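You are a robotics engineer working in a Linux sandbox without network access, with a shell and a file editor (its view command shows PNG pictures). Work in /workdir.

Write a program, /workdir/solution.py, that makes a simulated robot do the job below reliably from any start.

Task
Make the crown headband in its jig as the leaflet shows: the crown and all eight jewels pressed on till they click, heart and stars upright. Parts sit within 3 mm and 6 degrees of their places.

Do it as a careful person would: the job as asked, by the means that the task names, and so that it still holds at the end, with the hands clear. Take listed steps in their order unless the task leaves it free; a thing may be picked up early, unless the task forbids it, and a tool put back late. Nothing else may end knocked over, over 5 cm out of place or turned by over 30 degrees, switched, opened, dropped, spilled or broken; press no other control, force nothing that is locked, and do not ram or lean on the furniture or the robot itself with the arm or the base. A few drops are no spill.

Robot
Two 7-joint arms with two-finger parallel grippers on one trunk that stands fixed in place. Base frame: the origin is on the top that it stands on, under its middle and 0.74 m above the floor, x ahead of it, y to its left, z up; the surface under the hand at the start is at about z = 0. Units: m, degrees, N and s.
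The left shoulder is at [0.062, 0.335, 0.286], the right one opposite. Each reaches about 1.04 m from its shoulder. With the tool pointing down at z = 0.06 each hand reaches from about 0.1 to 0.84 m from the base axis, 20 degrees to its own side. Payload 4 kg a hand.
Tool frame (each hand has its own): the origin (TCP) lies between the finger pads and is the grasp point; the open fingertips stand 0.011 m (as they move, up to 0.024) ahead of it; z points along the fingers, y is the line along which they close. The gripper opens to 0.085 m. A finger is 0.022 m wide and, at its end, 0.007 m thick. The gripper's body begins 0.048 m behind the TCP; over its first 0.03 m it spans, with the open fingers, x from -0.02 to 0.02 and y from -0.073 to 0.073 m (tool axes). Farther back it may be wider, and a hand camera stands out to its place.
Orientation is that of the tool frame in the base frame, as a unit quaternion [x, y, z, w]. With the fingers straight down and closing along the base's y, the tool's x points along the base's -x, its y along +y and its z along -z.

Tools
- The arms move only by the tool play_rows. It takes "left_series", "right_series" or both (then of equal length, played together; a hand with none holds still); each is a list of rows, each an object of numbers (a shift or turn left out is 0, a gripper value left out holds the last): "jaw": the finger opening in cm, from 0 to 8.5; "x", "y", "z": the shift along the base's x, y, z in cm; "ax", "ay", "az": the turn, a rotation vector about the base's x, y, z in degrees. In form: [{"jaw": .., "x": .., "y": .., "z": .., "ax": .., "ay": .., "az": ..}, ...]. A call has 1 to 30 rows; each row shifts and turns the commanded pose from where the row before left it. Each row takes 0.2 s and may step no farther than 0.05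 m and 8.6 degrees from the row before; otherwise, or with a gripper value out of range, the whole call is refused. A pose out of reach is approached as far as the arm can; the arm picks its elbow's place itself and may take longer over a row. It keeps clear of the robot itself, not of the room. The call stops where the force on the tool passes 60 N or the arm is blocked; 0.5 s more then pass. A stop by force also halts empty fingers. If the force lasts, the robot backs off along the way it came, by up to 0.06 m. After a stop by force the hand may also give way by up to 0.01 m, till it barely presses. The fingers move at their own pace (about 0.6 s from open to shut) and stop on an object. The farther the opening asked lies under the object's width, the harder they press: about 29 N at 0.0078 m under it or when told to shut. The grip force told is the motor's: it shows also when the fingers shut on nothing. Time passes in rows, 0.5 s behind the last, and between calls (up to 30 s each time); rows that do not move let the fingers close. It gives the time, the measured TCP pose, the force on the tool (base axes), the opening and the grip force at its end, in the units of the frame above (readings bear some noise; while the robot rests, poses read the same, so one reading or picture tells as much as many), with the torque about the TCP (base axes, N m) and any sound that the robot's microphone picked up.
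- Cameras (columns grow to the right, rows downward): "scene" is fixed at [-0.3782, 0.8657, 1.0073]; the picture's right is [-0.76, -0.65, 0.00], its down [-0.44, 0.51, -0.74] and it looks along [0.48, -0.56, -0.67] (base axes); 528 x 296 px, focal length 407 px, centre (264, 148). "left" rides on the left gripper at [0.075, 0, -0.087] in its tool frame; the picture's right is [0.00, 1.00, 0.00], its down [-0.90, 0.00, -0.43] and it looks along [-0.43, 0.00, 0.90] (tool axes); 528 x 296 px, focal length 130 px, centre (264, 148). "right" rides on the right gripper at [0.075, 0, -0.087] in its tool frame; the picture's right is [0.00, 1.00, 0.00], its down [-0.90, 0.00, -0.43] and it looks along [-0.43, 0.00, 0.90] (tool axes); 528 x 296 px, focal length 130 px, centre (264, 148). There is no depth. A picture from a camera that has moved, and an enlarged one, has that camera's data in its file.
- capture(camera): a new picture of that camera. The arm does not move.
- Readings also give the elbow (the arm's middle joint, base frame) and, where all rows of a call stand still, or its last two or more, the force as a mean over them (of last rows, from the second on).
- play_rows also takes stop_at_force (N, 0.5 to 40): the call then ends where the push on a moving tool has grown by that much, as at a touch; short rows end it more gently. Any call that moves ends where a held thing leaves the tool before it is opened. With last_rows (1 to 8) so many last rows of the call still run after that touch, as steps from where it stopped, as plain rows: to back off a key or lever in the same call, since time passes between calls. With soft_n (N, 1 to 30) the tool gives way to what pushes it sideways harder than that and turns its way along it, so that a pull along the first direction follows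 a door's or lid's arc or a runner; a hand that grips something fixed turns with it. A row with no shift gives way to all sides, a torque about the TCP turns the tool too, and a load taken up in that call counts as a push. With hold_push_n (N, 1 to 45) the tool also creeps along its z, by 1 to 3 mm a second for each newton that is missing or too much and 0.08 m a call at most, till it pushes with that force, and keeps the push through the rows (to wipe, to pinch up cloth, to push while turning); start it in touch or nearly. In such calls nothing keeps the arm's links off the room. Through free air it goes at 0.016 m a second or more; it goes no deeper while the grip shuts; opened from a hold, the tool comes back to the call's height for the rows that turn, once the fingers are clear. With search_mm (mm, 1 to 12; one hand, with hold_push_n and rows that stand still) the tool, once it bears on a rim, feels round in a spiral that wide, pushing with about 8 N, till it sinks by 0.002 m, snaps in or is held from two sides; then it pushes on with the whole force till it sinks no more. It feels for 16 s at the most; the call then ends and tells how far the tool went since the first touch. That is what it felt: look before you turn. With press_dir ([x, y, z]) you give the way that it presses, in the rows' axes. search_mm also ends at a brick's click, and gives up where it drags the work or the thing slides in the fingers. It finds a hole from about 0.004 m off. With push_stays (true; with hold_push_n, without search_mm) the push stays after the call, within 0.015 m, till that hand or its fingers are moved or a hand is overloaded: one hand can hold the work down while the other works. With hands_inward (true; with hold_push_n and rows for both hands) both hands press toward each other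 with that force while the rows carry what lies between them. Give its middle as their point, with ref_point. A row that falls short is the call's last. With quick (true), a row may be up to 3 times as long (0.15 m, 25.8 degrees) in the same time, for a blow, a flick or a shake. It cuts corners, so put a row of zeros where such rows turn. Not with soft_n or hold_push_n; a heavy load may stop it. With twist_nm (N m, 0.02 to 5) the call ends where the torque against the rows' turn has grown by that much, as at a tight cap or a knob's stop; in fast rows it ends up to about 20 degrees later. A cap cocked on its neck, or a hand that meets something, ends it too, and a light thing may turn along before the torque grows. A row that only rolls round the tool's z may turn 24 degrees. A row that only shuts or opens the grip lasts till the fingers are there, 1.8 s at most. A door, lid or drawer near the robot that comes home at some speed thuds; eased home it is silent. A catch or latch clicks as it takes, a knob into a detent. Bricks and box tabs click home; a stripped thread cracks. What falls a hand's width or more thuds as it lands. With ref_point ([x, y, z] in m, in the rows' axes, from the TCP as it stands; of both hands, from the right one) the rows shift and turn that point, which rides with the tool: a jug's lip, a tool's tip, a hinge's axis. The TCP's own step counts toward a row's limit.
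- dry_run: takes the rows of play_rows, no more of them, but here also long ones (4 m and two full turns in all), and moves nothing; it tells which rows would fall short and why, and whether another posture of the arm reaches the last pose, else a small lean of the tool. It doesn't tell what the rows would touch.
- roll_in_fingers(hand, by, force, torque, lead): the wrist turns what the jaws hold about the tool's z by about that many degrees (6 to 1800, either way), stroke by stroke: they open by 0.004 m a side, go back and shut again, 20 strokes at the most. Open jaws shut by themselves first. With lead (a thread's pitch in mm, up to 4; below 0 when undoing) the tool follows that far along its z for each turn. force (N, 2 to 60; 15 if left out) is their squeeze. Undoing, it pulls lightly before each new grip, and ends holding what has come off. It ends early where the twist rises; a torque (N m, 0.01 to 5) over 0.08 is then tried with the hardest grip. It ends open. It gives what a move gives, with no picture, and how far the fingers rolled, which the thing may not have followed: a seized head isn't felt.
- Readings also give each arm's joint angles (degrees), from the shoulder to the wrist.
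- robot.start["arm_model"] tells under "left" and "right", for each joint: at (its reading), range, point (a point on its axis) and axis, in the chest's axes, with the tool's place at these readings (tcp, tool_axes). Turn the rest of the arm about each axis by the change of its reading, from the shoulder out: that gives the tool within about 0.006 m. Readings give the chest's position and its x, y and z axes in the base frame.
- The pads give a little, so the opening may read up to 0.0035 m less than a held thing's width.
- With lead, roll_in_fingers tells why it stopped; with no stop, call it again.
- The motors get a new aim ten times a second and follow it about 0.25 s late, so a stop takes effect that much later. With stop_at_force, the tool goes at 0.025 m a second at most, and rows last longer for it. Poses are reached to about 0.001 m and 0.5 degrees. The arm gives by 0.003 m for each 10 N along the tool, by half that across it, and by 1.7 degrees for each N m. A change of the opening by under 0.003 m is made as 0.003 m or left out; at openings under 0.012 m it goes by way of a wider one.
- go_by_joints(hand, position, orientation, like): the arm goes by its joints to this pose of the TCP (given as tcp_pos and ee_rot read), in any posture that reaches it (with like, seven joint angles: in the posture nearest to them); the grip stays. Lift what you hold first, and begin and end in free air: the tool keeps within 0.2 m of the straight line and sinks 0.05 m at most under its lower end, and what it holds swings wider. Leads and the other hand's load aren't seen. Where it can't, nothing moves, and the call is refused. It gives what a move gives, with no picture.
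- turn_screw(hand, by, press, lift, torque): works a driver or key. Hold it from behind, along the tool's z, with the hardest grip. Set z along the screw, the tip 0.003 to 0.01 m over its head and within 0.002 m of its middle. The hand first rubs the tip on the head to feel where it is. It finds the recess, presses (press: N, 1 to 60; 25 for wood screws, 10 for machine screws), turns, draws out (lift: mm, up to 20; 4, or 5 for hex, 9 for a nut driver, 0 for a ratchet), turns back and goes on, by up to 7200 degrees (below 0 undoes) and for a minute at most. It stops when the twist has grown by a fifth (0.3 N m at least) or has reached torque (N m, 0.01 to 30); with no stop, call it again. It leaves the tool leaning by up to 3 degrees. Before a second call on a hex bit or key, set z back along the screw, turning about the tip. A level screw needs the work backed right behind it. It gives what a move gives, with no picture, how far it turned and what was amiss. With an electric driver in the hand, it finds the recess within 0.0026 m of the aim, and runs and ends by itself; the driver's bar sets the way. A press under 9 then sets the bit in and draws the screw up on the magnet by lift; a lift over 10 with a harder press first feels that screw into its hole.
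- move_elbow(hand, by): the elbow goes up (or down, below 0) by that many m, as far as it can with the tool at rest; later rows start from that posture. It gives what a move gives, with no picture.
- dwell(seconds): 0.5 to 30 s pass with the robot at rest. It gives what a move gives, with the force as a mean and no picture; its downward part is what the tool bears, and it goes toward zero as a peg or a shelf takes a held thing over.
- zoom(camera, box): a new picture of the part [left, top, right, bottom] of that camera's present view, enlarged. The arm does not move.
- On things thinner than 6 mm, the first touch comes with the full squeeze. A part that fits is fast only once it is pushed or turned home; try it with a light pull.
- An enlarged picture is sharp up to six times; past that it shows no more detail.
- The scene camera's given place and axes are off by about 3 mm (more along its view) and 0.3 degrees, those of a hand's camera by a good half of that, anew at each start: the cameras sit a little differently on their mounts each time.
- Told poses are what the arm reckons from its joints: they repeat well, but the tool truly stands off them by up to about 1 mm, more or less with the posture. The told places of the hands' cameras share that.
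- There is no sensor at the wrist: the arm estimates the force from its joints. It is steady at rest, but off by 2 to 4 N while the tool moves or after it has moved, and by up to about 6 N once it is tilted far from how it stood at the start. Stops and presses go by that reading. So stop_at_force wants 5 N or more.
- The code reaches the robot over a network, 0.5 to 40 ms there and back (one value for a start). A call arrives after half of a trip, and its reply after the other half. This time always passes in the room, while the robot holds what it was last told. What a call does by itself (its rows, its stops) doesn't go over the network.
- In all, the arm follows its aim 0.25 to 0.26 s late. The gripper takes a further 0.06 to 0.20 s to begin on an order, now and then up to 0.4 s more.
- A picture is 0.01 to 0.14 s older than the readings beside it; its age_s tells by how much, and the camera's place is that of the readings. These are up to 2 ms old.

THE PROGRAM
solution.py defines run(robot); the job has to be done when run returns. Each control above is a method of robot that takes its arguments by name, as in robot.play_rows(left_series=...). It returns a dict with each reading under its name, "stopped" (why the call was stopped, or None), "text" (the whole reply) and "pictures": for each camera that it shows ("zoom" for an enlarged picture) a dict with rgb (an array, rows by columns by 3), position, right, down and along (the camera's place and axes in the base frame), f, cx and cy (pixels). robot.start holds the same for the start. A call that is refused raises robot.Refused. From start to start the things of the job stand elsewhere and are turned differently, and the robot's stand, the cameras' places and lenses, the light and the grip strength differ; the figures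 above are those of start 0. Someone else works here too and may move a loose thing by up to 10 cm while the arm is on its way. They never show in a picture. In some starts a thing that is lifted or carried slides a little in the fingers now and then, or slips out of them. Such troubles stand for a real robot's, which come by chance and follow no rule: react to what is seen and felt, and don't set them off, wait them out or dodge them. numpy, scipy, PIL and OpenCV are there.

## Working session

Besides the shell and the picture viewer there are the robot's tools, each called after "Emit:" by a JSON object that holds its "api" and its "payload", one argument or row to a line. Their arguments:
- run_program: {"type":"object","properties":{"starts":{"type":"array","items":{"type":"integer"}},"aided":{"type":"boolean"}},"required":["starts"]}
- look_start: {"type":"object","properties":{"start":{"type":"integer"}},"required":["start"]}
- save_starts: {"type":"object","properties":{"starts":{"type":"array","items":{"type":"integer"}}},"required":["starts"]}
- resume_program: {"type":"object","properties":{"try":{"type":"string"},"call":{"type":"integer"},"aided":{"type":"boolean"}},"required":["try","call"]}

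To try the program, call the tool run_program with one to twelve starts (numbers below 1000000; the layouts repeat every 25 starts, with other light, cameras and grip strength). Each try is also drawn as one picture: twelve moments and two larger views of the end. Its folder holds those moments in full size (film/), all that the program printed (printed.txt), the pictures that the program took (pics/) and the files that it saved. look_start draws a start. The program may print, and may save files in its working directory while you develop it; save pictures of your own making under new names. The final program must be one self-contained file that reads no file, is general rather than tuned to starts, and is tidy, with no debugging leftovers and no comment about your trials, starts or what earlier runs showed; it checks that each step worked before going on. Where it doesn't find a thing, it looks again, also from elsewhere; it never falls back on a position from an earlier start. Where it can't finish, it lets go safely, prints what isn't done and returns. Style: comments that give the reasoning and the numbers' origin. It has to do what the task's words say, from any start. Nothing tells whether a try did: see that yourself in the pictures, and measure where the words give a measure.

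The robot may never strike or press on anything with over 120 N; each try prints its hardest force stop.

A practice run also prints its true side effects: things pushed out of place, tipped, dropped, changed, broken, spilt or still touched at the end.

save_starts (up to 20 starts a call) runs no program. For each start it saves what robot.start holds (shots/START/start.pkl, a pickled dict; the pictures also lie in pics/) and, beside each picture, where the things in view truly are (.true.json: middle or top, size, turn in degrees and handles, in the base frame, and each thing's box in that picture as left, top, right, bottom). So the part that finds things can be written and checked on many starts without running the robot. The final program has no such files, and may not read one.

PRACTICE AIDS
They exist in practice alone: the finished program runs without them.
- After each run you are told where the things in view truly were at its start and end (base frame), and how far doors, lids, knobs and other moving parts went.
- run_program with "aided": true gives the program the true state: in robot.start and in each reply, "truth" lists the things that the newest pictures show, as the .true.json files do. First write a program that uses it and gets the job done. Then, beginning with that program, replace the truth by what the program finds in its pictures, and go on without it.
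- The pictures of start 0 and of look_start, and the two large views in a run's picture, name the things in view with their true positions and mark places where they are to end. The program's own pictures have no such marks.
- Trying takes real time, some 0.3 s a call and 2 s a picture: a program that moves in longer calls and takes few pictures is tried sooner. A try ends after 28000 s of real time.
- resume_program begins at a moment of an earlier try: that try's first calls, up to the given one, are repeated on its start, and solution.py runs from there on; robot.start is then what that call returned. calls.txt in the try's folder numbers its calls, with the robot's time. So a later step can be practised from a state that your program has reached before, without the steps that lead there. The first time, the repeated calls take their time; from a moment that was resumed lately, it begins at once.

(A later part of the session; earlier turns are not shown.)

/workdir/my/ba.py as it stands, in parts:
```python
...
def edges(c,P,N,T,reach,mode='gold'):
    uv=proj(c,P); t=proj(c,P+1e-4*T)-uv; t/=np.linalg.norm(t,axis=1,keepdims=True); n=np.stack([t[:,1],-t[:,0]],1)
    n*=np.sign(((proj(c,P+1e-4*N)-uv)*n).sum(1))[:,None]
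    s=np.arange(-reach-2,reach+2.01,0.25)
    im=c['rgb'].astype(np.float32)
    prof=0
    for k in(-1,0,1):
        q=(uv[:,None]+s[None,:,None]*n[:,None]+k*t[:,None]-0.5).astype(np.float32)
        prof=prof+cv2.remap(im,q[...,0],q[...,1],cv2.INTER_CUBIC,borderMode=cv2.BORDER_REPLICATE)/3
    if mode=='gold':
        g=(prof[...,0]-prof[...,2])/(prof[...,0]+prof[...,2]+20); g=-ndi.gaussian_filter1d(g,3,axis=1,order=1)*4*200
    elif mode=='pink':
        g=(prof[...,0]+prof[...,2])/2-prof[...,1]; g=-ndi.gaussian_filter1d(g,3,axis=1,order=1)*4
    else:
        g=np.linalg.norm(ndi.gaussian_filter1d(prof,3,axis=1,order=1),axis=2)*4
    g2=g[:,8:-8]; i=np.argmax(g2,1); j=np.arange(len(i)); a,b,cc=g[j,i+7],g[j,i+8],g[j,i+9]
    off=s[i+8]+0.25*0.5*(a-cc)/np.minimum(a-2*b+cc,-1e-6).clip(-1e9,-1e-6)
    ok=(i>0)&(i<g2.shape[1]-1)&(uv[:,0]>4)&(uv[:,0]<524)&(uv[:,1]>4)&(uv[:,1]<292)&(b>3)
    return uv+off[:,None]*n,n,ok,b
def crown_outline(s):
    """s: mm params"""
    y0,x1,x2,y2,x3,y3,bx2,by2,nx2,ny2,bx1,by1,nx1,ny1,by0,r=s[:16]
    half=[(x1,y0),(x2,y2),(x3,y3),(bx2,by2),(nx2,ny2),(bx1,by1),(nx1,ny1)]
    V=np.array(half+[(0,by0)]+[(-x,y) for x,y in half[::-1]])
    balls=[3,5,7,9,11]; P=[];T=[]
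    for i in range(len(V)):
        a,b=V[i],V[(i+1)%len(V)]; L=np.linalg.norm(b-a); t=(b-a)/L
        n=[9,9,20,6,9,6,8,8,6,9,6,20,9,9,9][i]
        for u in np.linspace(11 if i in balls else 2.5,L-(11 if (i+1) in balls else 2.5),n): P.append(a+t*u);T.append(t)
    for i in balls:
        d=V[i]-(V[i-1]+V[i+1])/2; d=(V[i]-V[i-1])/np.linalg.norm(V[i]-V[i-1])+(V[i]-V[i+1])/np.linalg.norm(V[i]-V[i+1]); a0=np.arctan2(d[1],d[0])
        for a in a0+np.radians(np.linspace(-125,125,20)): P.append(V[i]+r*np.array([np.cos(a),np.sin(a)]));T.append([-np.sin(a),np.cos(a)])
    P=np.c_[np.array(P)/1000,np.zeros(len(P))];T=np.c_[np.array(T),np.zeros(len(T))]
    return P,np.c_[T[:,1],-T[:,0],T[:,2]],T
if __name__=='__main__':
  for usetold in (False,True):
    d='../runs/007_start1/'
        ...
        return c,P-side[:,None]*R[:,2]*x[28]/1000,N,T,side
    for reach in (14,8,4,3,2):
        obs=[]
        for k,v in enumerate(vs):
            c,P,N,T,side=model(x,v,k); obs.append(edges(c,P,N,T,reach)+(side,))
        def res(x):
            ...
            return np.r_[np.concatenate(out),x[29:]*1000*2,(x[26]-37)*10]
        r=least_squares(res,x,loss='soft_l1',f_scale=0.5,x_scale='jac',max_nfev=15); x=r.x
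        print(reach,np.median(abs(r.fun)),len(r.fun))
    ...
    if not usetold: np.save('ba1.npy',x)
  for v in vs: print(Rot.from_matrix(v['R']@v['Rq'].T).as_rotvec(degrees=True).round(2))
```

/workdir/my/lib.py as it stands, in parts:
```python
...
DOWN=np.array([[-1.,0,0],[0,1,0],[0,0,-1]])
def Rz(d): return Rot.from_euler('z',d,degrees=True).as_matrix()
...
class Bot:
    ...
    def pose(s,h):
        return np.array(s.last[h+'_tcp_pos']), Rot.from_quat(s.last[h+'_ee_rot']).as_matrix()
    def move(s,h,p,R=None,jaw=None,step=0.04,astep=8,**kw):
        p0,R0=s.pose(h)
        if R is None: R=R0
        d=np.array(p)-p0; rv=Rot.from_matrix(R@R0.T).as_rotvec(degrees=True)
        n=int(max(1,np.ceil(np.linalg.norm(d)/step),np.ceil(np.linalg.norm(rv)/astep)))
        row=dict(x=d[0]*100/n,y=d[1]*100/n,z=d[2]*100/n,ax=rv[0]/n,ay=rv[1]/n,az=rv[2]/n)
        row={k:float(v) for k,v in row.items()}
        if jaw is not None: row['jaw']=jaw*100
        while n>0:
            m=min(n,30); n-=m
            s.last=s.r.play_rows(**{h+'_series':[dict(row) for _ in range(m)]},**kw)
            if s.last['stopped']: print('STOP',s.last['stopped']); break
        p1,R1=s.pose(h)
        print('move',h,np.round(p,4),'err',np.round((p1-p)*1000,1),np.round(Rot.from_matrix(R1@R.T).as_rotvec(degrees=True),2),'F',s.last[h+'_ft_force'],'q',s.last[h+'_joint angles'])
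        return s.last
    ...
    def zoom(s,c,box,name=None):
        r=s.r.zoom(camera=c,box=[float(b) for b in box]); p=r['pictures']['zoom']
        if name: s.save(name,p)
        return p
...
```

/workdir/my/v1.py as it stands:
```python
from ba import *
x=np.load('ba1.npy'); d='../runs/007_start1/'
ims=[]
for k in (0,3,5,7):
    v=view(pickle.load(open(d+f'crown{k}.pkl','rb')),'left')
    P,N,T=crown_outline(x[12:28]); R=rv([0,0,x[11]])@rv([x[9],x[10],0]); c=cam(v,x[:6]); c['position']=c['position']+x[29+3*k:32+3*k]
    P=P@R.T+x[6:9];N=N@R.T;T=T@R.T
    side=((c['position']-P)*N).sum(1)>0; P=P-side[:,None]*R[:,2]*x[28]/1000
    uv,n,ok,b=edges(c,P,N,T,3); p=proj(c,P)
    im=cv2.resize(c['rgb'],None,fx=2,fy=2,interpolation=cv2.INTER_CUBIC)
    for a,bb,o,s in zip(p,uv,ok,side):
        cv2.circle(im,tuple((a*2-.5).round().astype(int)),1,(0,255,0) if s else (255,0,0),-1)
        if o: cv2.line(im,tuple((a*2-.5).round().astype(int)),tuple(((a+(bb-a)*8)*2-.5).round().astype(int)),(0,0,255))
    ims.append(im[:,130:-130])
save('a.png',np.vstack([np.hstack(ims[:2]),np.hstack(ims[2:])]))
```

View /workdir/my/a.png

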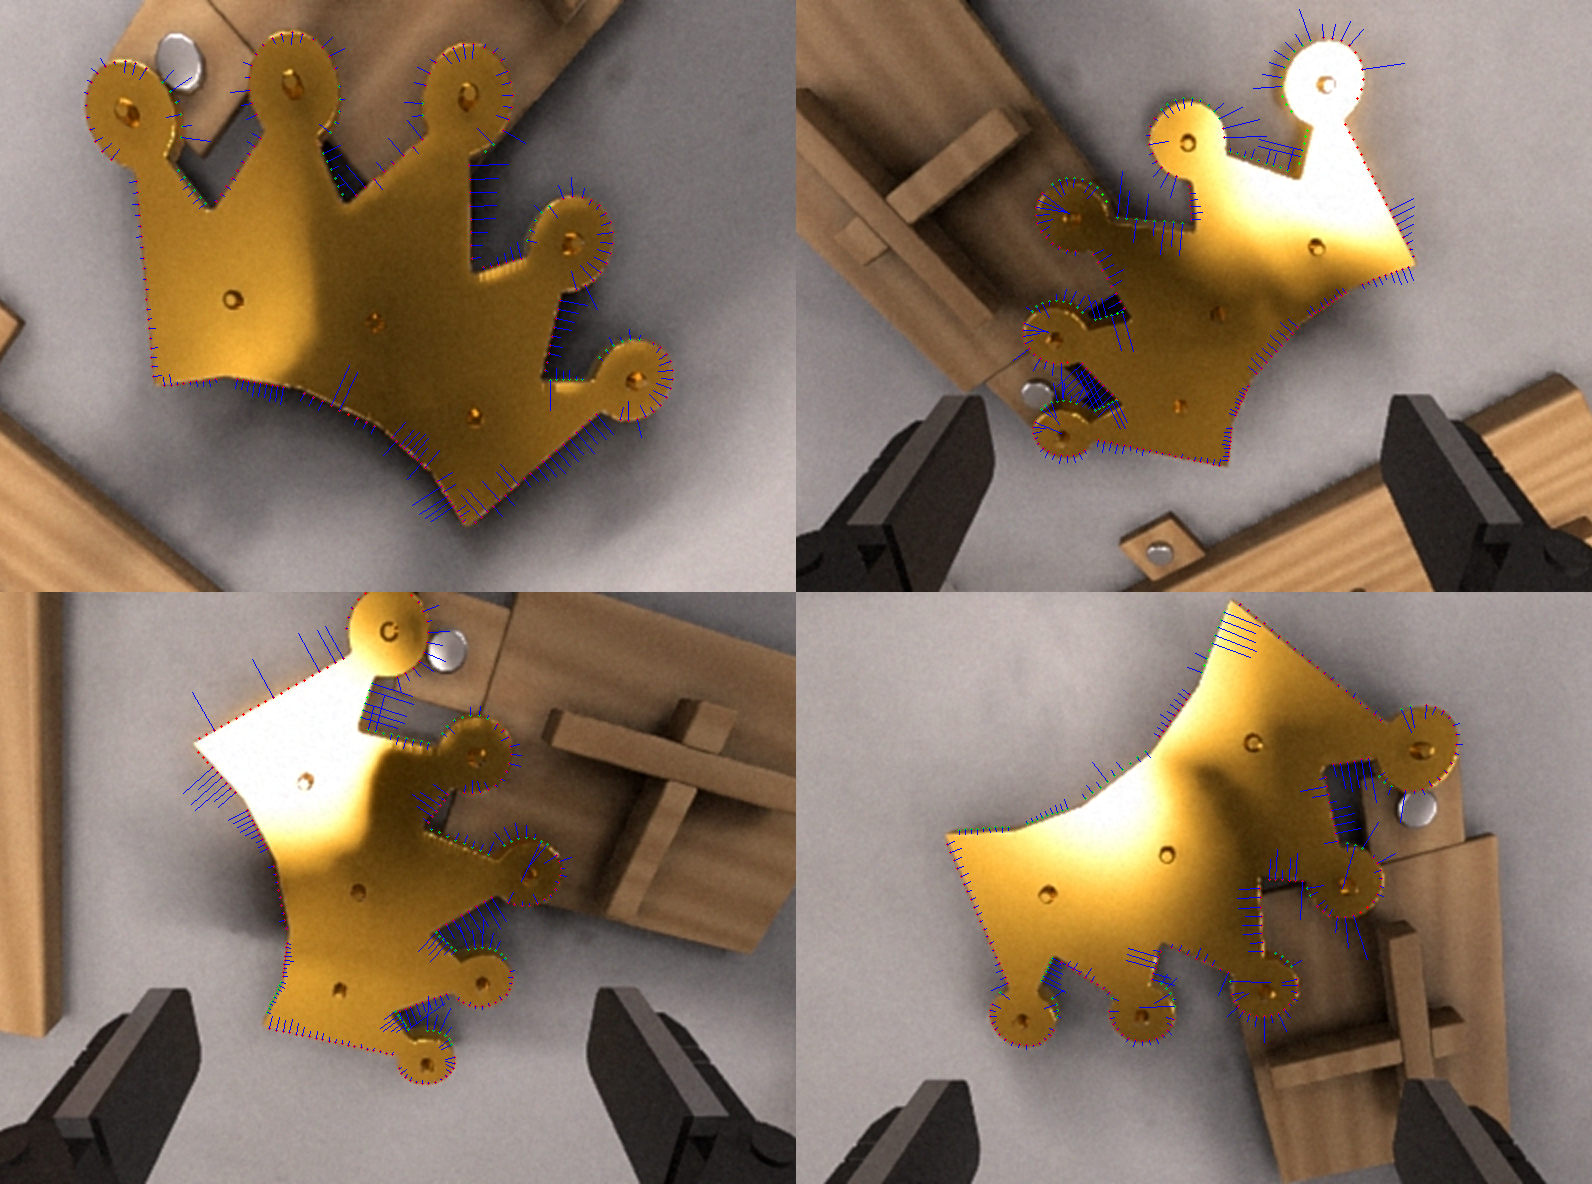

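```bash
cd /workdir/my; export OMP_NUM_THREADS=1; python3 - <<'E'
s=open('ba.py').read()
s=s.replace("    elif mode=='pink':","    elif mode=='rb':\n        g=prof[...,0]-prof[...,2]; g=-ndi.gaussian_filter1d(g,3,axis=1,order=1)*4\n    elif mode=='pink':")
s=s.replace("def crown_outline(s):","import functools\ndef crown_outline(s): return _co(tuple(s))\n@functools.lru_cache(64)\ndef _co(s):")
s=s.replace("for usetold in (False,True):","for usetold,mode in ((False,'rb'),(True,'rgb'),(False,'rgb')):")
s=s.replace("edges(c,P,N,T,reach)+","edges(c,P,N,T,reach,'gold' if reach>5 else mode)+")
s=s.replace("(14,8,4,3,2)","(14,6,3,2,1.5)").replace("loss='soft_l1',f_scale=0.5","loss='cauchy',f_scale=reach/6")
s=s.replace("  for v in vs: print(Rot","  #")
open('ba.py','w').write(s)
E
time python3 ba.py; sed -i "s/edges(c,P,N,T,3)/edges(c,P,N,T,2,'rgb')/" v1.py; python3 v1.py
```

```text
14 0.6603368839292927 2587
6 0.5527710891092231 2582
3 0.2905560594389292 2503
2 0.24516435421362176 2373
1.5 0.22432327812566624 2317
mount [-2.43  1.25  1.79] [-0.054 -0.14   0.161]
pose [ 162.09 -157.72   13.  ] [-0.49  0.02 64.82]
[-28.19   9.63  26.84 -33.13  41.1  -42.07  59.92   6.08  40.21  -3.37  31.93  24.07  15.11   9.74  37.     8.86   0.58]
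[[ 0.04 -0.05 -0.3   0.03  0.07 -0.04 -0.02  0.06  0.17 -0.04 -0.08]
 [-0.26 -0.03 -0.58 -0.82  0.09  0.16 -0.03  0.03 -0.58 -0.03  0.07]
 [-0.35 -0.3  -0.24 -0.35  0.15 -0.25  0.04  0.11  0.12  0.   -0.  ]]
14 0.6898291488968591 2560
6 0.5429406064413702 2582
3 0.2463613813839643 2524
2 0.2345978270316984 2593
1.5 0.22430847413815017 2567
mount [-3.03  0.87  0.76] [-0.137 -0.036  0.172]
pose [ 163.94 -157.45   14.09] [-0.37  0.01 64.85]
[-28.14  10.08  26.59 -32.92  40.96 -41.98  59.83   5.95  39.99  -3.72  31.88  23.89  15.02   9.49  37.     8.8    0.61]
[[-0.13  0.15 -0.07 -0.01  0.11 -0.    0.06  0.    0.54 -0.05 -0.5 ]
 [-0.17  0.19  0.02 -0.39  0.28  0.07 -0.    0.   -0.47 -0.03 -0.02]
 [-0.85 -0.38 -0.02 -0.13 -0.06  0.05  0.04  0.02  0.14  0.12 -0.32]]
14 0.6603368839292927 2587
6 0.5527710891092231 2582
3 0.24705005872452185 2521
2 0.23330793616083784 2591
1.5 0.22511238517305004 2566
mount [-2.85  0.94  1.7 ] [-0.142 -0.032  0.081]
pose [ 162.08 -157.65   13.34] [-0.37 -0.   64.95]
[-28.12  10.08  26.59 -32.89  40.94 -41.95  59.8    5.96  39.97  -3.71  31.87  23.9   15.02   9.5   37.     8.8    0.61]
[[-0.04  0.05 -0.15 -0.03  0.11 -0.06  0.03  0.19  0.33 -0.02 -0.36]
 [-0.22  0.04 -0.37 -0.61  0.13  0.08  0.   -0.01 -0.42 -0.02  0.02]
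 [-0.96 -0.6   0.02 -0.27  0.04 -0.06 -0.03  0.05  0.22  0.04 -0.62]]
real	0m11.688s
user	0m11.582s
sys	0m0.076s
```

```bash
cd /workdir; cat > my/e4.py <<'E'
def run(robot):
    b=Bot(robot)
    def pr(tag,h='right'):
        r=b.last; print(tag,r['t'],r[h+'_tcp_pos'],r[h+'_ee_rot'],r[h+'_joint angles'],r[h+'_elbow'],r[h+'_ft_force'],r['stopped'])
    P=np.array([0.40,-0.50,0.10])
    b.move('right',P,DOWN)
    for i in range(3):
        b.last=robot.play_rows(right_series=[{}]); pr('still')
    for i in range(4): b.move('right',P,DOWN)
    for i in range(4):
        b.last=robot.play_rows(right_series=[dict(x=0.03)]); pr('x+.3')
    for i in range(3):
        b.last=robot.play_rows(right_series=[dict(y=0.03)]); pr('y+.3')
    for i in range(3):
        b.last=robot.play_rows(right_series=[dict(z=-0.03)]); pr('z-.3')
    b.last=robot.play_rows(right_series=[dict(az=20.)]*5); pr('roll100')
    b.last=robot.play_rows(right_series=[dict(az=8.)]*12); pr('roll96')
    b.last=robot.play_rows(right_series=[dict(az=8.,x=-.1)]*12); pr('roll96')
    b.last=robot.move_elbow(hand='right',by=0.2); pr('elbow'); print(b.last['text'][-300:])
    b.last=robot.play_rows(right_series=[dict(z=1.)]*2); pr('up')
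    b.last=robot.play_rows(right_series=[dict(y=2.)]*2); pr('y')
    q=Rot.from_matrix(Rz(150)@DOWN).as_quat()
    b.last=robot.go_by_joints(hand='right',position=[0.33,-0.3,0.12],orientation=q.tolist(),like=[7,10,0,125,0,40,-30]); pr('gbj'); print(b.last['text'][-300:])
    b.last=robot.play_rows(right_series=[dict(z=-1.)]*2); pr('down')
    b.last=robot.play_rows(right_series=[dict(z=-1.)]*2); pr('down')
    for i in range(8):
        b.last=robot.play_rows(right_series=[dict(x=-1.)]); pr('x-')
    print(b.last['text'])
E
cat my/lib.py my/e4.py > solution.py
```

```text
(no output)
```

Emit:
{"api": "run_program", "payload": {
  "starts": [1],
  "aided": true
}}

```text
start 1: the program ran to its end; ended at 43 s after 35 calls; force stops 0; side effects: none; picture: runs/008_start1/film.png
truly, at the start (base frame, m): gold crown middle [0.161, -0.157, 0.008], turned 65.0 degrees; red heart jewel middle [0.414, -0.499, 0.01], turned -49.0 degrees; blue star jewel middle [0.449, -0.435, 0.01], turned -60.0 degrees; blue star jewel middle [0.382, -0.56, 0.01], turned -94.0 degrees; green round jewel middle [0.352, -0.464, 0.01], turned -74.0 degrees; pink round jewel middle [0.428, -0.546, 0.01], turned -65.0 degrees; purple round jewel middle [0.462, -0.484, 0.01], turned -74.0 degrees; pink round jewel middle [0.366, -0.512, 0.01], turned -54.0 degrees; green round jewel middle [0.476, -0.532, 0.01], turned -74.0 degrees; leaflet middle [0.544, -0.16, 0.133], turned -57.0 degrees; jewel tray middle [0.414, -0.498, 0.005], turned -74.0 degrees; pink headband middle [0.246, -0.32, 0.016], turned -45.0 degrees
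truly, at the end (base frame, m): gold crown middle [0.161, -0.157, 0.008], turned 65.0 degrees; red heart jewel middle [0.414, -0.499, 0.01], turned -49.0 degrees; blue star jewel middle [0.449, -0.435, 0.01], turned -60.0 degrees; blue star jewel middle [0.382, -0.56, 0.01], turned -94.0 degrees; green round jewel middle [0.352, -0.464, 0.01], turned -74.0 degrees; pink round jewel middle [0.428, -0.546, 0.01], turned -65.0 degrees; purple round jewel middle [0.462, -0.484, 0.01], turned -74.0 degrees; pink round jewel middle [0.366, -0.512, 0.01], turned -54.0 degrees; green round jewel middle [0.476, -0.532, 0.01], turned -74.0 degrees; pink headband middle [0.246, -0.32, 0.016], turned -45.0 degrees; jewel tray middle [0.414, -0.498, 0.005], turned -74.0 degrees; leaflet middle [0.544, -0.16, 0.133], turned -57.0 degrees
[[1.0, 0.0, 0.0], [0.0, 1.0, 0.0], [0.0, 0.0, 1.0]]
down 34.6 [0.3296, -0.3005, 0.0999] [0.966, -0.257, 0.0, 0.003] [4.4, 17.4, -2.3, 134.8, 2.0, 27.9, -38.1] [0.185, -0.3259, 0.687] [0.5, -1.1, 0.0] None
down 35.5 [0.3294, -0.3004, 0.0802] [0.967, -0.256, 0.0, 0.002] [4.8, 20.8, -1.9, 136.3, 2.4, 23.0, -38.5] [0.209, -0.3231, 0.6788] [1.4, -1.5, 0.5] None
x- 36.2 [0.3198, -0.2999, 0.0801] [0.967, -0.256, 0.001, 0.002] [5.1, 20.1, -1.8, 137.9, 2.4, 22.0, -38.8] [0.2039, -0.3221, 0.681] [1.9, -1.2, -0.7] None
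x- 36.9 [0.3103, -0.2995, 0.0801] [0.967, -0.256, 0.001, 0.002] [5.5, 19.4, -1.8, 139.6, 2.4, 21.0, -39.1] [0.199, -0.322, 0.6831] [1.2, -1.1, -1.0] None
x- 37.6 [0.2995, -0.2998, 0.0799] [0.967, -0.256, 0.001, 0.002] [5.8, 18.6, -1.7, 141.4, 2.4, 20.1, -39.4] [0.1939, -0.3221, 0.685] [1.8, -0.3, -1.3] None
x- 38.3 [0.2899, -0.3, 0.0797] [0.966, -0.257, 0.001, 0.002] [6.1, 17.9, -1.7, 143.0, 2.4, 19.1, -39.7] [0.189, -0.3219, 0.686] [2.0, -0.8, 0.1] None
x- 39.0 [0.28, -0.2995, 0.0799] [0.967, -0.256, 0.001, 0.002] [6.6, 17.2, -1.6, 144.7, 2.4, 18.2, -40.1] [0.184, -0.321, 0.6879] [2.1, -1.3, -1.5] None
x- 41.5 [0.2707, -0.3001, 0.0802] [0.967, -0.256, 0.0, 0.002] [-32.4, 25.7, -52.4, 144.9, 49.1, 27.4, -92.5] [0.206, -0.432, 0.6671] [2.2, -0.5, -0.2] None
x- 42.3 [0.2696, -0.3, 0.08] [0.965, -0.261, 0.001, 0.001] [-40.1, 32.8, -65.9, 144.9, 58.7, 35.5, -105.2] [0.2249, -0.481, 0.6428] [1.4, -1.1, -0.3] None
x- 43.0 [0.2685, -0.3001, 0.0806] [0.965, -0.261, -0.001, 0.0] [-44.1, 41.1, -76.8, 144.9, 64.0, 45.4, -114.2] [0.2481, -0.5269, 0.6069] [1.3, -0.6, -1.8] None
t: 43.0
left_tcp_pos: [0.3716, -0.0575, 0.2826]
left_ee_rot: [0.0, 1.0, 0.0, 0.0]
left_ft_force: [0.0, -0.5, 0.2]
left_torque: [0.15, -0.01, 0.03]
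left_width: 0.0851
left_grip_force: 0.1
left_joint angles: [51.3, 26.9, 0.5, 75.8, -0.2, 77.3, 129.2]
left_elbow: [0.183, 0.1851, 0.661]
right_tcp_pos: [0.2685, -0.3001, 0.0806]
right_ee_rot: [0.965, -0.261, -0.001, 0.0]
right_ft_force: [1.3, -0.6, -1.8]
right_torque: [0.14, 0.24, -0.1]
right_width: 0.0851
right_grip_force: 0.1
right_joint angles: [-44.1, 41.1, -76.8, 144.9, 64.0, 45.4, -114.2]
right_elbow: [0.2481, -0.5269, 0.6069]
right hand out of reach, approached as far as the arm can: row 1 (row 1: joint 4 at its end (1 is at the shoulder); short by 0.009 m and 0.0 degrees)
right joints allow a turn about the tool's z of: [90.0, -310.0]
chest position: [-0.0001, 0.0001, 0.2856]
chest axes: [[1.0, 0.0, 0.0], [0.0, 1.0, 0.0], [0.0, 0.0, 1.0]]
```

```bash
cd /workdir; head -c 5500 runs/008*/printed.txt
```

```text
move right [ 0.4 -0.5  0.1] err [ 0.2  0.5 -0.2] [-0.23 -0.11  0.  ] F [0.5, -1.3, -1.0] q [-14.3, 27.3, 16.6, 116.7, -12.2, 37.5, -141.1]
still 2.2 [0.4001, -0.4996, 0.0998] [0.0, 1.0, -0.001, 0.001] [-14.4, 27.3, 16.6, 116.6, -12.3, 37.6, -141.0] [0.2472, -0.384, 0.659] [0.5, -1.5, -0.1] None
still 2.9 [0.4001, -0.4997, 0.0998] [0.0, 1.0, -0.001, 0.001] [-14.4, 27.3, 16.6, 116.6, -12.3, 37.6, -141.0] [0.2472, -0.384, 0.659] [0.4, -1.5, -0.1] None
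still 3.6 [0.4001, -0.4997, 0.0998] [0.0, 1.0, -0.001, 0.001] [-14.4, 27.3, 16.6, 116.6, -12.3, 37.6, -141.0] [0.2472, -0.384, 0.659] [0.4, -1.4, 0.0] None
move right [ 0.4 -0.5  0.1] err [ 0.1  0.3 -0.2] [-0.11 -0.11  0.  ] F [0.4, -1.5, -0.1] q [-14.4, 27.3, 16.6, 116.6, -12.3, 37.6, -141.0]
move right [ 0.4 -0.5  0.1] err [-0.5 -0.1  0.4] [0.46 0.34 0.  ] F [1.7, -0.5, 0.4] q [-14.7, 27.5, 16.5, 116.0, -12.3, 38.6, -140.8]
move right [ 0.4 -0.5  0.1] err [ 0.6 -0.1  0.5] [-0.34 -0.23  0.11] F [1.9, -0.6, -0.6] q [-14.3, 27.2, 16.7, 116.6, -12.2, 37.5, -141.1]
move right [ 0.4 -0.5  0.1] err [-0.2 -0.4 -0.3] [0.23 0.23 0.  ] F [2.0, -1.6, -0.2] q [-14.7, 27.5, 16.5, 116.2, -12.4, 38.2, -140.7]
x+.3 7.2 [0.3999, -0.5003, 0.0996] [0.0, 1.0, 0.001, -0.002] [-14.6, 27.5, 16.6, 116.3, -12.4, 38.1, -140.8] [0.2479, -0.385, 0.658] [1.4, -0.1, -0.2] None
x+.3 7.9 [0.4, -0.5004, 0.0997] [0.0, 1.0, 0.001, -0.002] [-14.6, 27.5, 16.6, 116.3, -12.4, 38.1, -140.8] [0.2479, -0.385, 0.658] [1.3, -0.1, -0.1] None
x+.3 8.6 [0.4011, -0.5003, 0.0997] [0.0, 1.0, 0.001, -0.002] [-14.5, 27.6, 16.6, 116.1, -12.4, 38.2, -140.9] [0.2491, -0.3851, 0.6579] [1.3, -0.9, -0.6] None
x+.3 9.3 [0.401, -0.5003, 0.0996] [0.0, 1.0, 0.001, -0.002] [-14.5, 27.6, 16.6, 116.1, -12.4, 38.2, -140.8] [0.2491, -0.3851, 0.6579] [1.3, -0.9, -0.5] None
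y+.3 10.0 [0.401, -0.5004, 0.0997] [0.0, 1.0, 0.001, -0.002] [-14.5, 27.6, 16.6, 116.1, -12.4, 38.2, -140.8] [0.2491, -0.3851, 0.6579] [1.3, -1.0, -0.6] None
y+.3 10.7 [0.4011, -0.4992, 0.0994] [0.0, 1.0, 0.001, -0.002] [-14.4, 27.6, 16.6, 116.2, -12.4, 38.1, -141.0] [0.249, -0.3841, 0.658] [1.3, -1.4, -0.4] None
y+.3 11.4 [0.4012, -0.4993, 0.0996] [0.0, 1.0, 0.001, -0.002] [-14.4, 27.5, 16.6, 116.2, -12.4, 38.1, -141.0] [0.249, -0.3841, 0.658] [1.2, -1.4, -0.3] None
z-.3 12.1 [0.4011, -0.4993, 0.0995] [0.0, 1.0, 0.001, -0.002] [-14.4, 27.6, 16.6, 116.2, -12.4, 38.1, -141.0] [0.249, -0.3841, 0.658] [1.1, -1.3, -0.4] None
z-.3 12.8 [0.4011, -0.4993, 0.0995] [0.0, 1.0, 0.001, -0.002] [-14.4, 27.6, 16.6, 116.2, -12.4, 38.1, -141.0] [0.249, -0.3841, 0.658] [1.2, -1.4, -0.3] None
z-.3 13.6 [0.4014, -0.4995, 0.0985] [0.0, 1.0, 0.001, -0.002] [-14.4, 27.7, 16.6, 116.2, -12.5, 37.9, -140.9] [0.2501, -0.385, 0.6581] [1.8, -1.3, 0.4] None
roll100 15.3 [0.4011, -0.5, 0.0987] [0.766, -0.643, 0.001, 0.001] [-63.3, 39.9, -54.7, 114.8, 44.4, 48.8, -96.7] [0.172, -0.571, 0.612] [0.5, -0.8, -0.5] None
roll96 18.2 [0.4013, -0.4999, 0.0989] [0.991, 0.137, 0.004, 0.0] [-71.6, 54.1, -75.7, 114.7, 60.5, 64.4, -16.0] [0.1569, -0.653, 0.537] [1.2, 0.1, -1.7] None
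roll96 21.1 [0.3895, -0.4997, 0.0986] [0.559, 0.829, 0.003, 0.001] [-74.3, 67.7, -90.9, 116.4, 69.5, 80.7, 71.4] [0.153, -0.706, 0.4509] [1.6, -0.9, -0.6] None
elbow 23.8 [0.3896, -0.4993, 0.0987] [0.56, 0.829, 0.002, 0.001] [-53.3, 31.4, -35.6, 117.1, 28.0, 39.7, 111.6] [0.1841, -0.5069, 0.6472] [1.6, -0.7, -1.3] None
 -0.7, -1.3]
right_torque: [0.26, 0.11, -0.11]
right_width: 0.0851
right_grip_force: 0.1
right_joint angles: [-53.3, 31.4, -35.6, 117.1, 28.0, 39.7, 111.6]
right_elbow: [0.1841, -0.5069, 0.6472]
chest position: [-0.0001, 0.0001, 0.2856]
chest axes: [[1.0, 0.0, 0.0], [0.0, 1.0, 0.0], [0.0, 0.0, 1.0]]
up 24.8 [0.3884, -0.4988, 0.1195] [0.56, 0.829, 0.002, 0.002] [-55.2, 29.0, -37.8, 116.0, 25.6, 43.0, 113.7] [0.1689, -0.499, 0.6559] [0.6, -1.2, -1.4] None
y 25.6 [0.3892, -0.4595, 0.1192] [0.56, 0.829, 0.001, 0.002] [-50.0, 27.4, -37.9, 118.8, 25.2, 41.5, 107.8] [0.1771, -0.48, 0.661] [1.6, -1.3, 0.0] None
gbj 33.7 [0.3305, -0.3003, 0.12] [0.966, -0.257, 0.0, 0.002] [4.1, 14.1, -2.6, 133.1, 1.7, 32.8, -37.7] [0.1627, -0.3282, 0.6938] [0.6, -2.3, -0.1] None
0.6, -2.3, -0.1]
right_torque: [0.37, 0.08, -0.05]
right_width: 0.0851
right_grip_force: 0.1
right_joint angles: [4.1, 14.1, -2.6, 133.1, 1.7, 32.8, -37.7]
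right_elbow: [0.1627, -0.3282, 0.6938]
chest position: [-0.0001, 0.0001, 0.2856]
chest axes: [[1.0, 0.0, 0.0], [0.0, 1.0, 0.0], [0.0, 0.0, 1.0]]
down 34.6 [0.3296, -0.3005, 0.0999] [0.966, -0.257, 0.0, 0.003] [4.4, 17.4, -2.3, 134.8, 2.0, 27.9, -38.1] [0.185, -0.3259, 0.687] [0.5, -1.1, 0.0] None
down 35.5 [0.3294, -0.3004, 0.0802] [0.967, -0.256, 0.0, 0.002] [4.8, 20.8, -1.9, 136.3, 2.4, 23.0, -38.5] [0.209, -0.3231, 0.6788] [1.4, -1.5, 0.5] None
x- 36.2 [0.3198, -0.2999, 0.0801] [0.967, -0.256, 0.001, 0.002] [5.1, 20.1, -1.8, 137.9, 2.4, 22.0, -38.8] [0.2039, -0.3221, 0.681] [1.9, -1.2, -0.7] None
x- 36.9 [0.3103, -0.2995, 0.0801] [0.967, -0.256, 0.001, 0.002] [5.5, 19.4, -1.8, 139.6, 2.4, 21.0, -39.1] [0.199, -0.322, 0.6831] [1.2, -1.1, -1.0] None
x- 37.6 [0.2995, -0.2998, 0.0799] [0.967, -0.256, 0.001, 0.002] [5.8, 18.6, -1.7, 141.4, 2.4, 20.1, -39.4] [0.1939, -0.3221, 0.685] [1.8, -0.3, -1.3] None
x- 38.3 [0.2899, -0.3, 0.0797] [0.966, -0.257, 0.001, 0.002] [6.1, 17.9, -1.7, 143.0, 2.4, 19.1, -39.7] [0.189, -0.3219, 0.686] [2.0, -0.8, 0.1] None
x- 39.0 [0.28, -0.2995, 0.0799] [0.967, -0.256, 0.001, 0.002] [6.6, 17.2, -1.6, 144.7, 2.4, 18.2, -40.1] [0.184, -0.321, 0.6879] [2.1, -1.3, -1.5] None
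```

```bash
cd /workdir; cat > my/e5.py <<'E'
def run(robot):
    b=Bot(robot)
    out={'start':robot.start}
    for h in('left','right'):
        p,R=b.pose(h)
        if p[2]<0.30: b.move(h,[p[0],p[1],0.30])
    b.move('right',[0.275,-0.19,0.33],DOWN)
    b.move('left',[0.275,0.17,0.33],DOWN)
    out['read']=b.last
    for h in('left','right'):
        out[h]=robot.capture(camera=h)
        out[h+'A']=robot.zoom(camera=h,box=[113,0,415,169.3])
        out[h+'F']=robot.zoom(camera=h,box=[176,150,352,248.7])
    pickle.dump(out,open('ov.pkl','wb'))
E
cat my/lib.py my/e5.py | sed "s/        print('move'/        if 0: print('move'/" > solution.py
```

```text
(no output)
```

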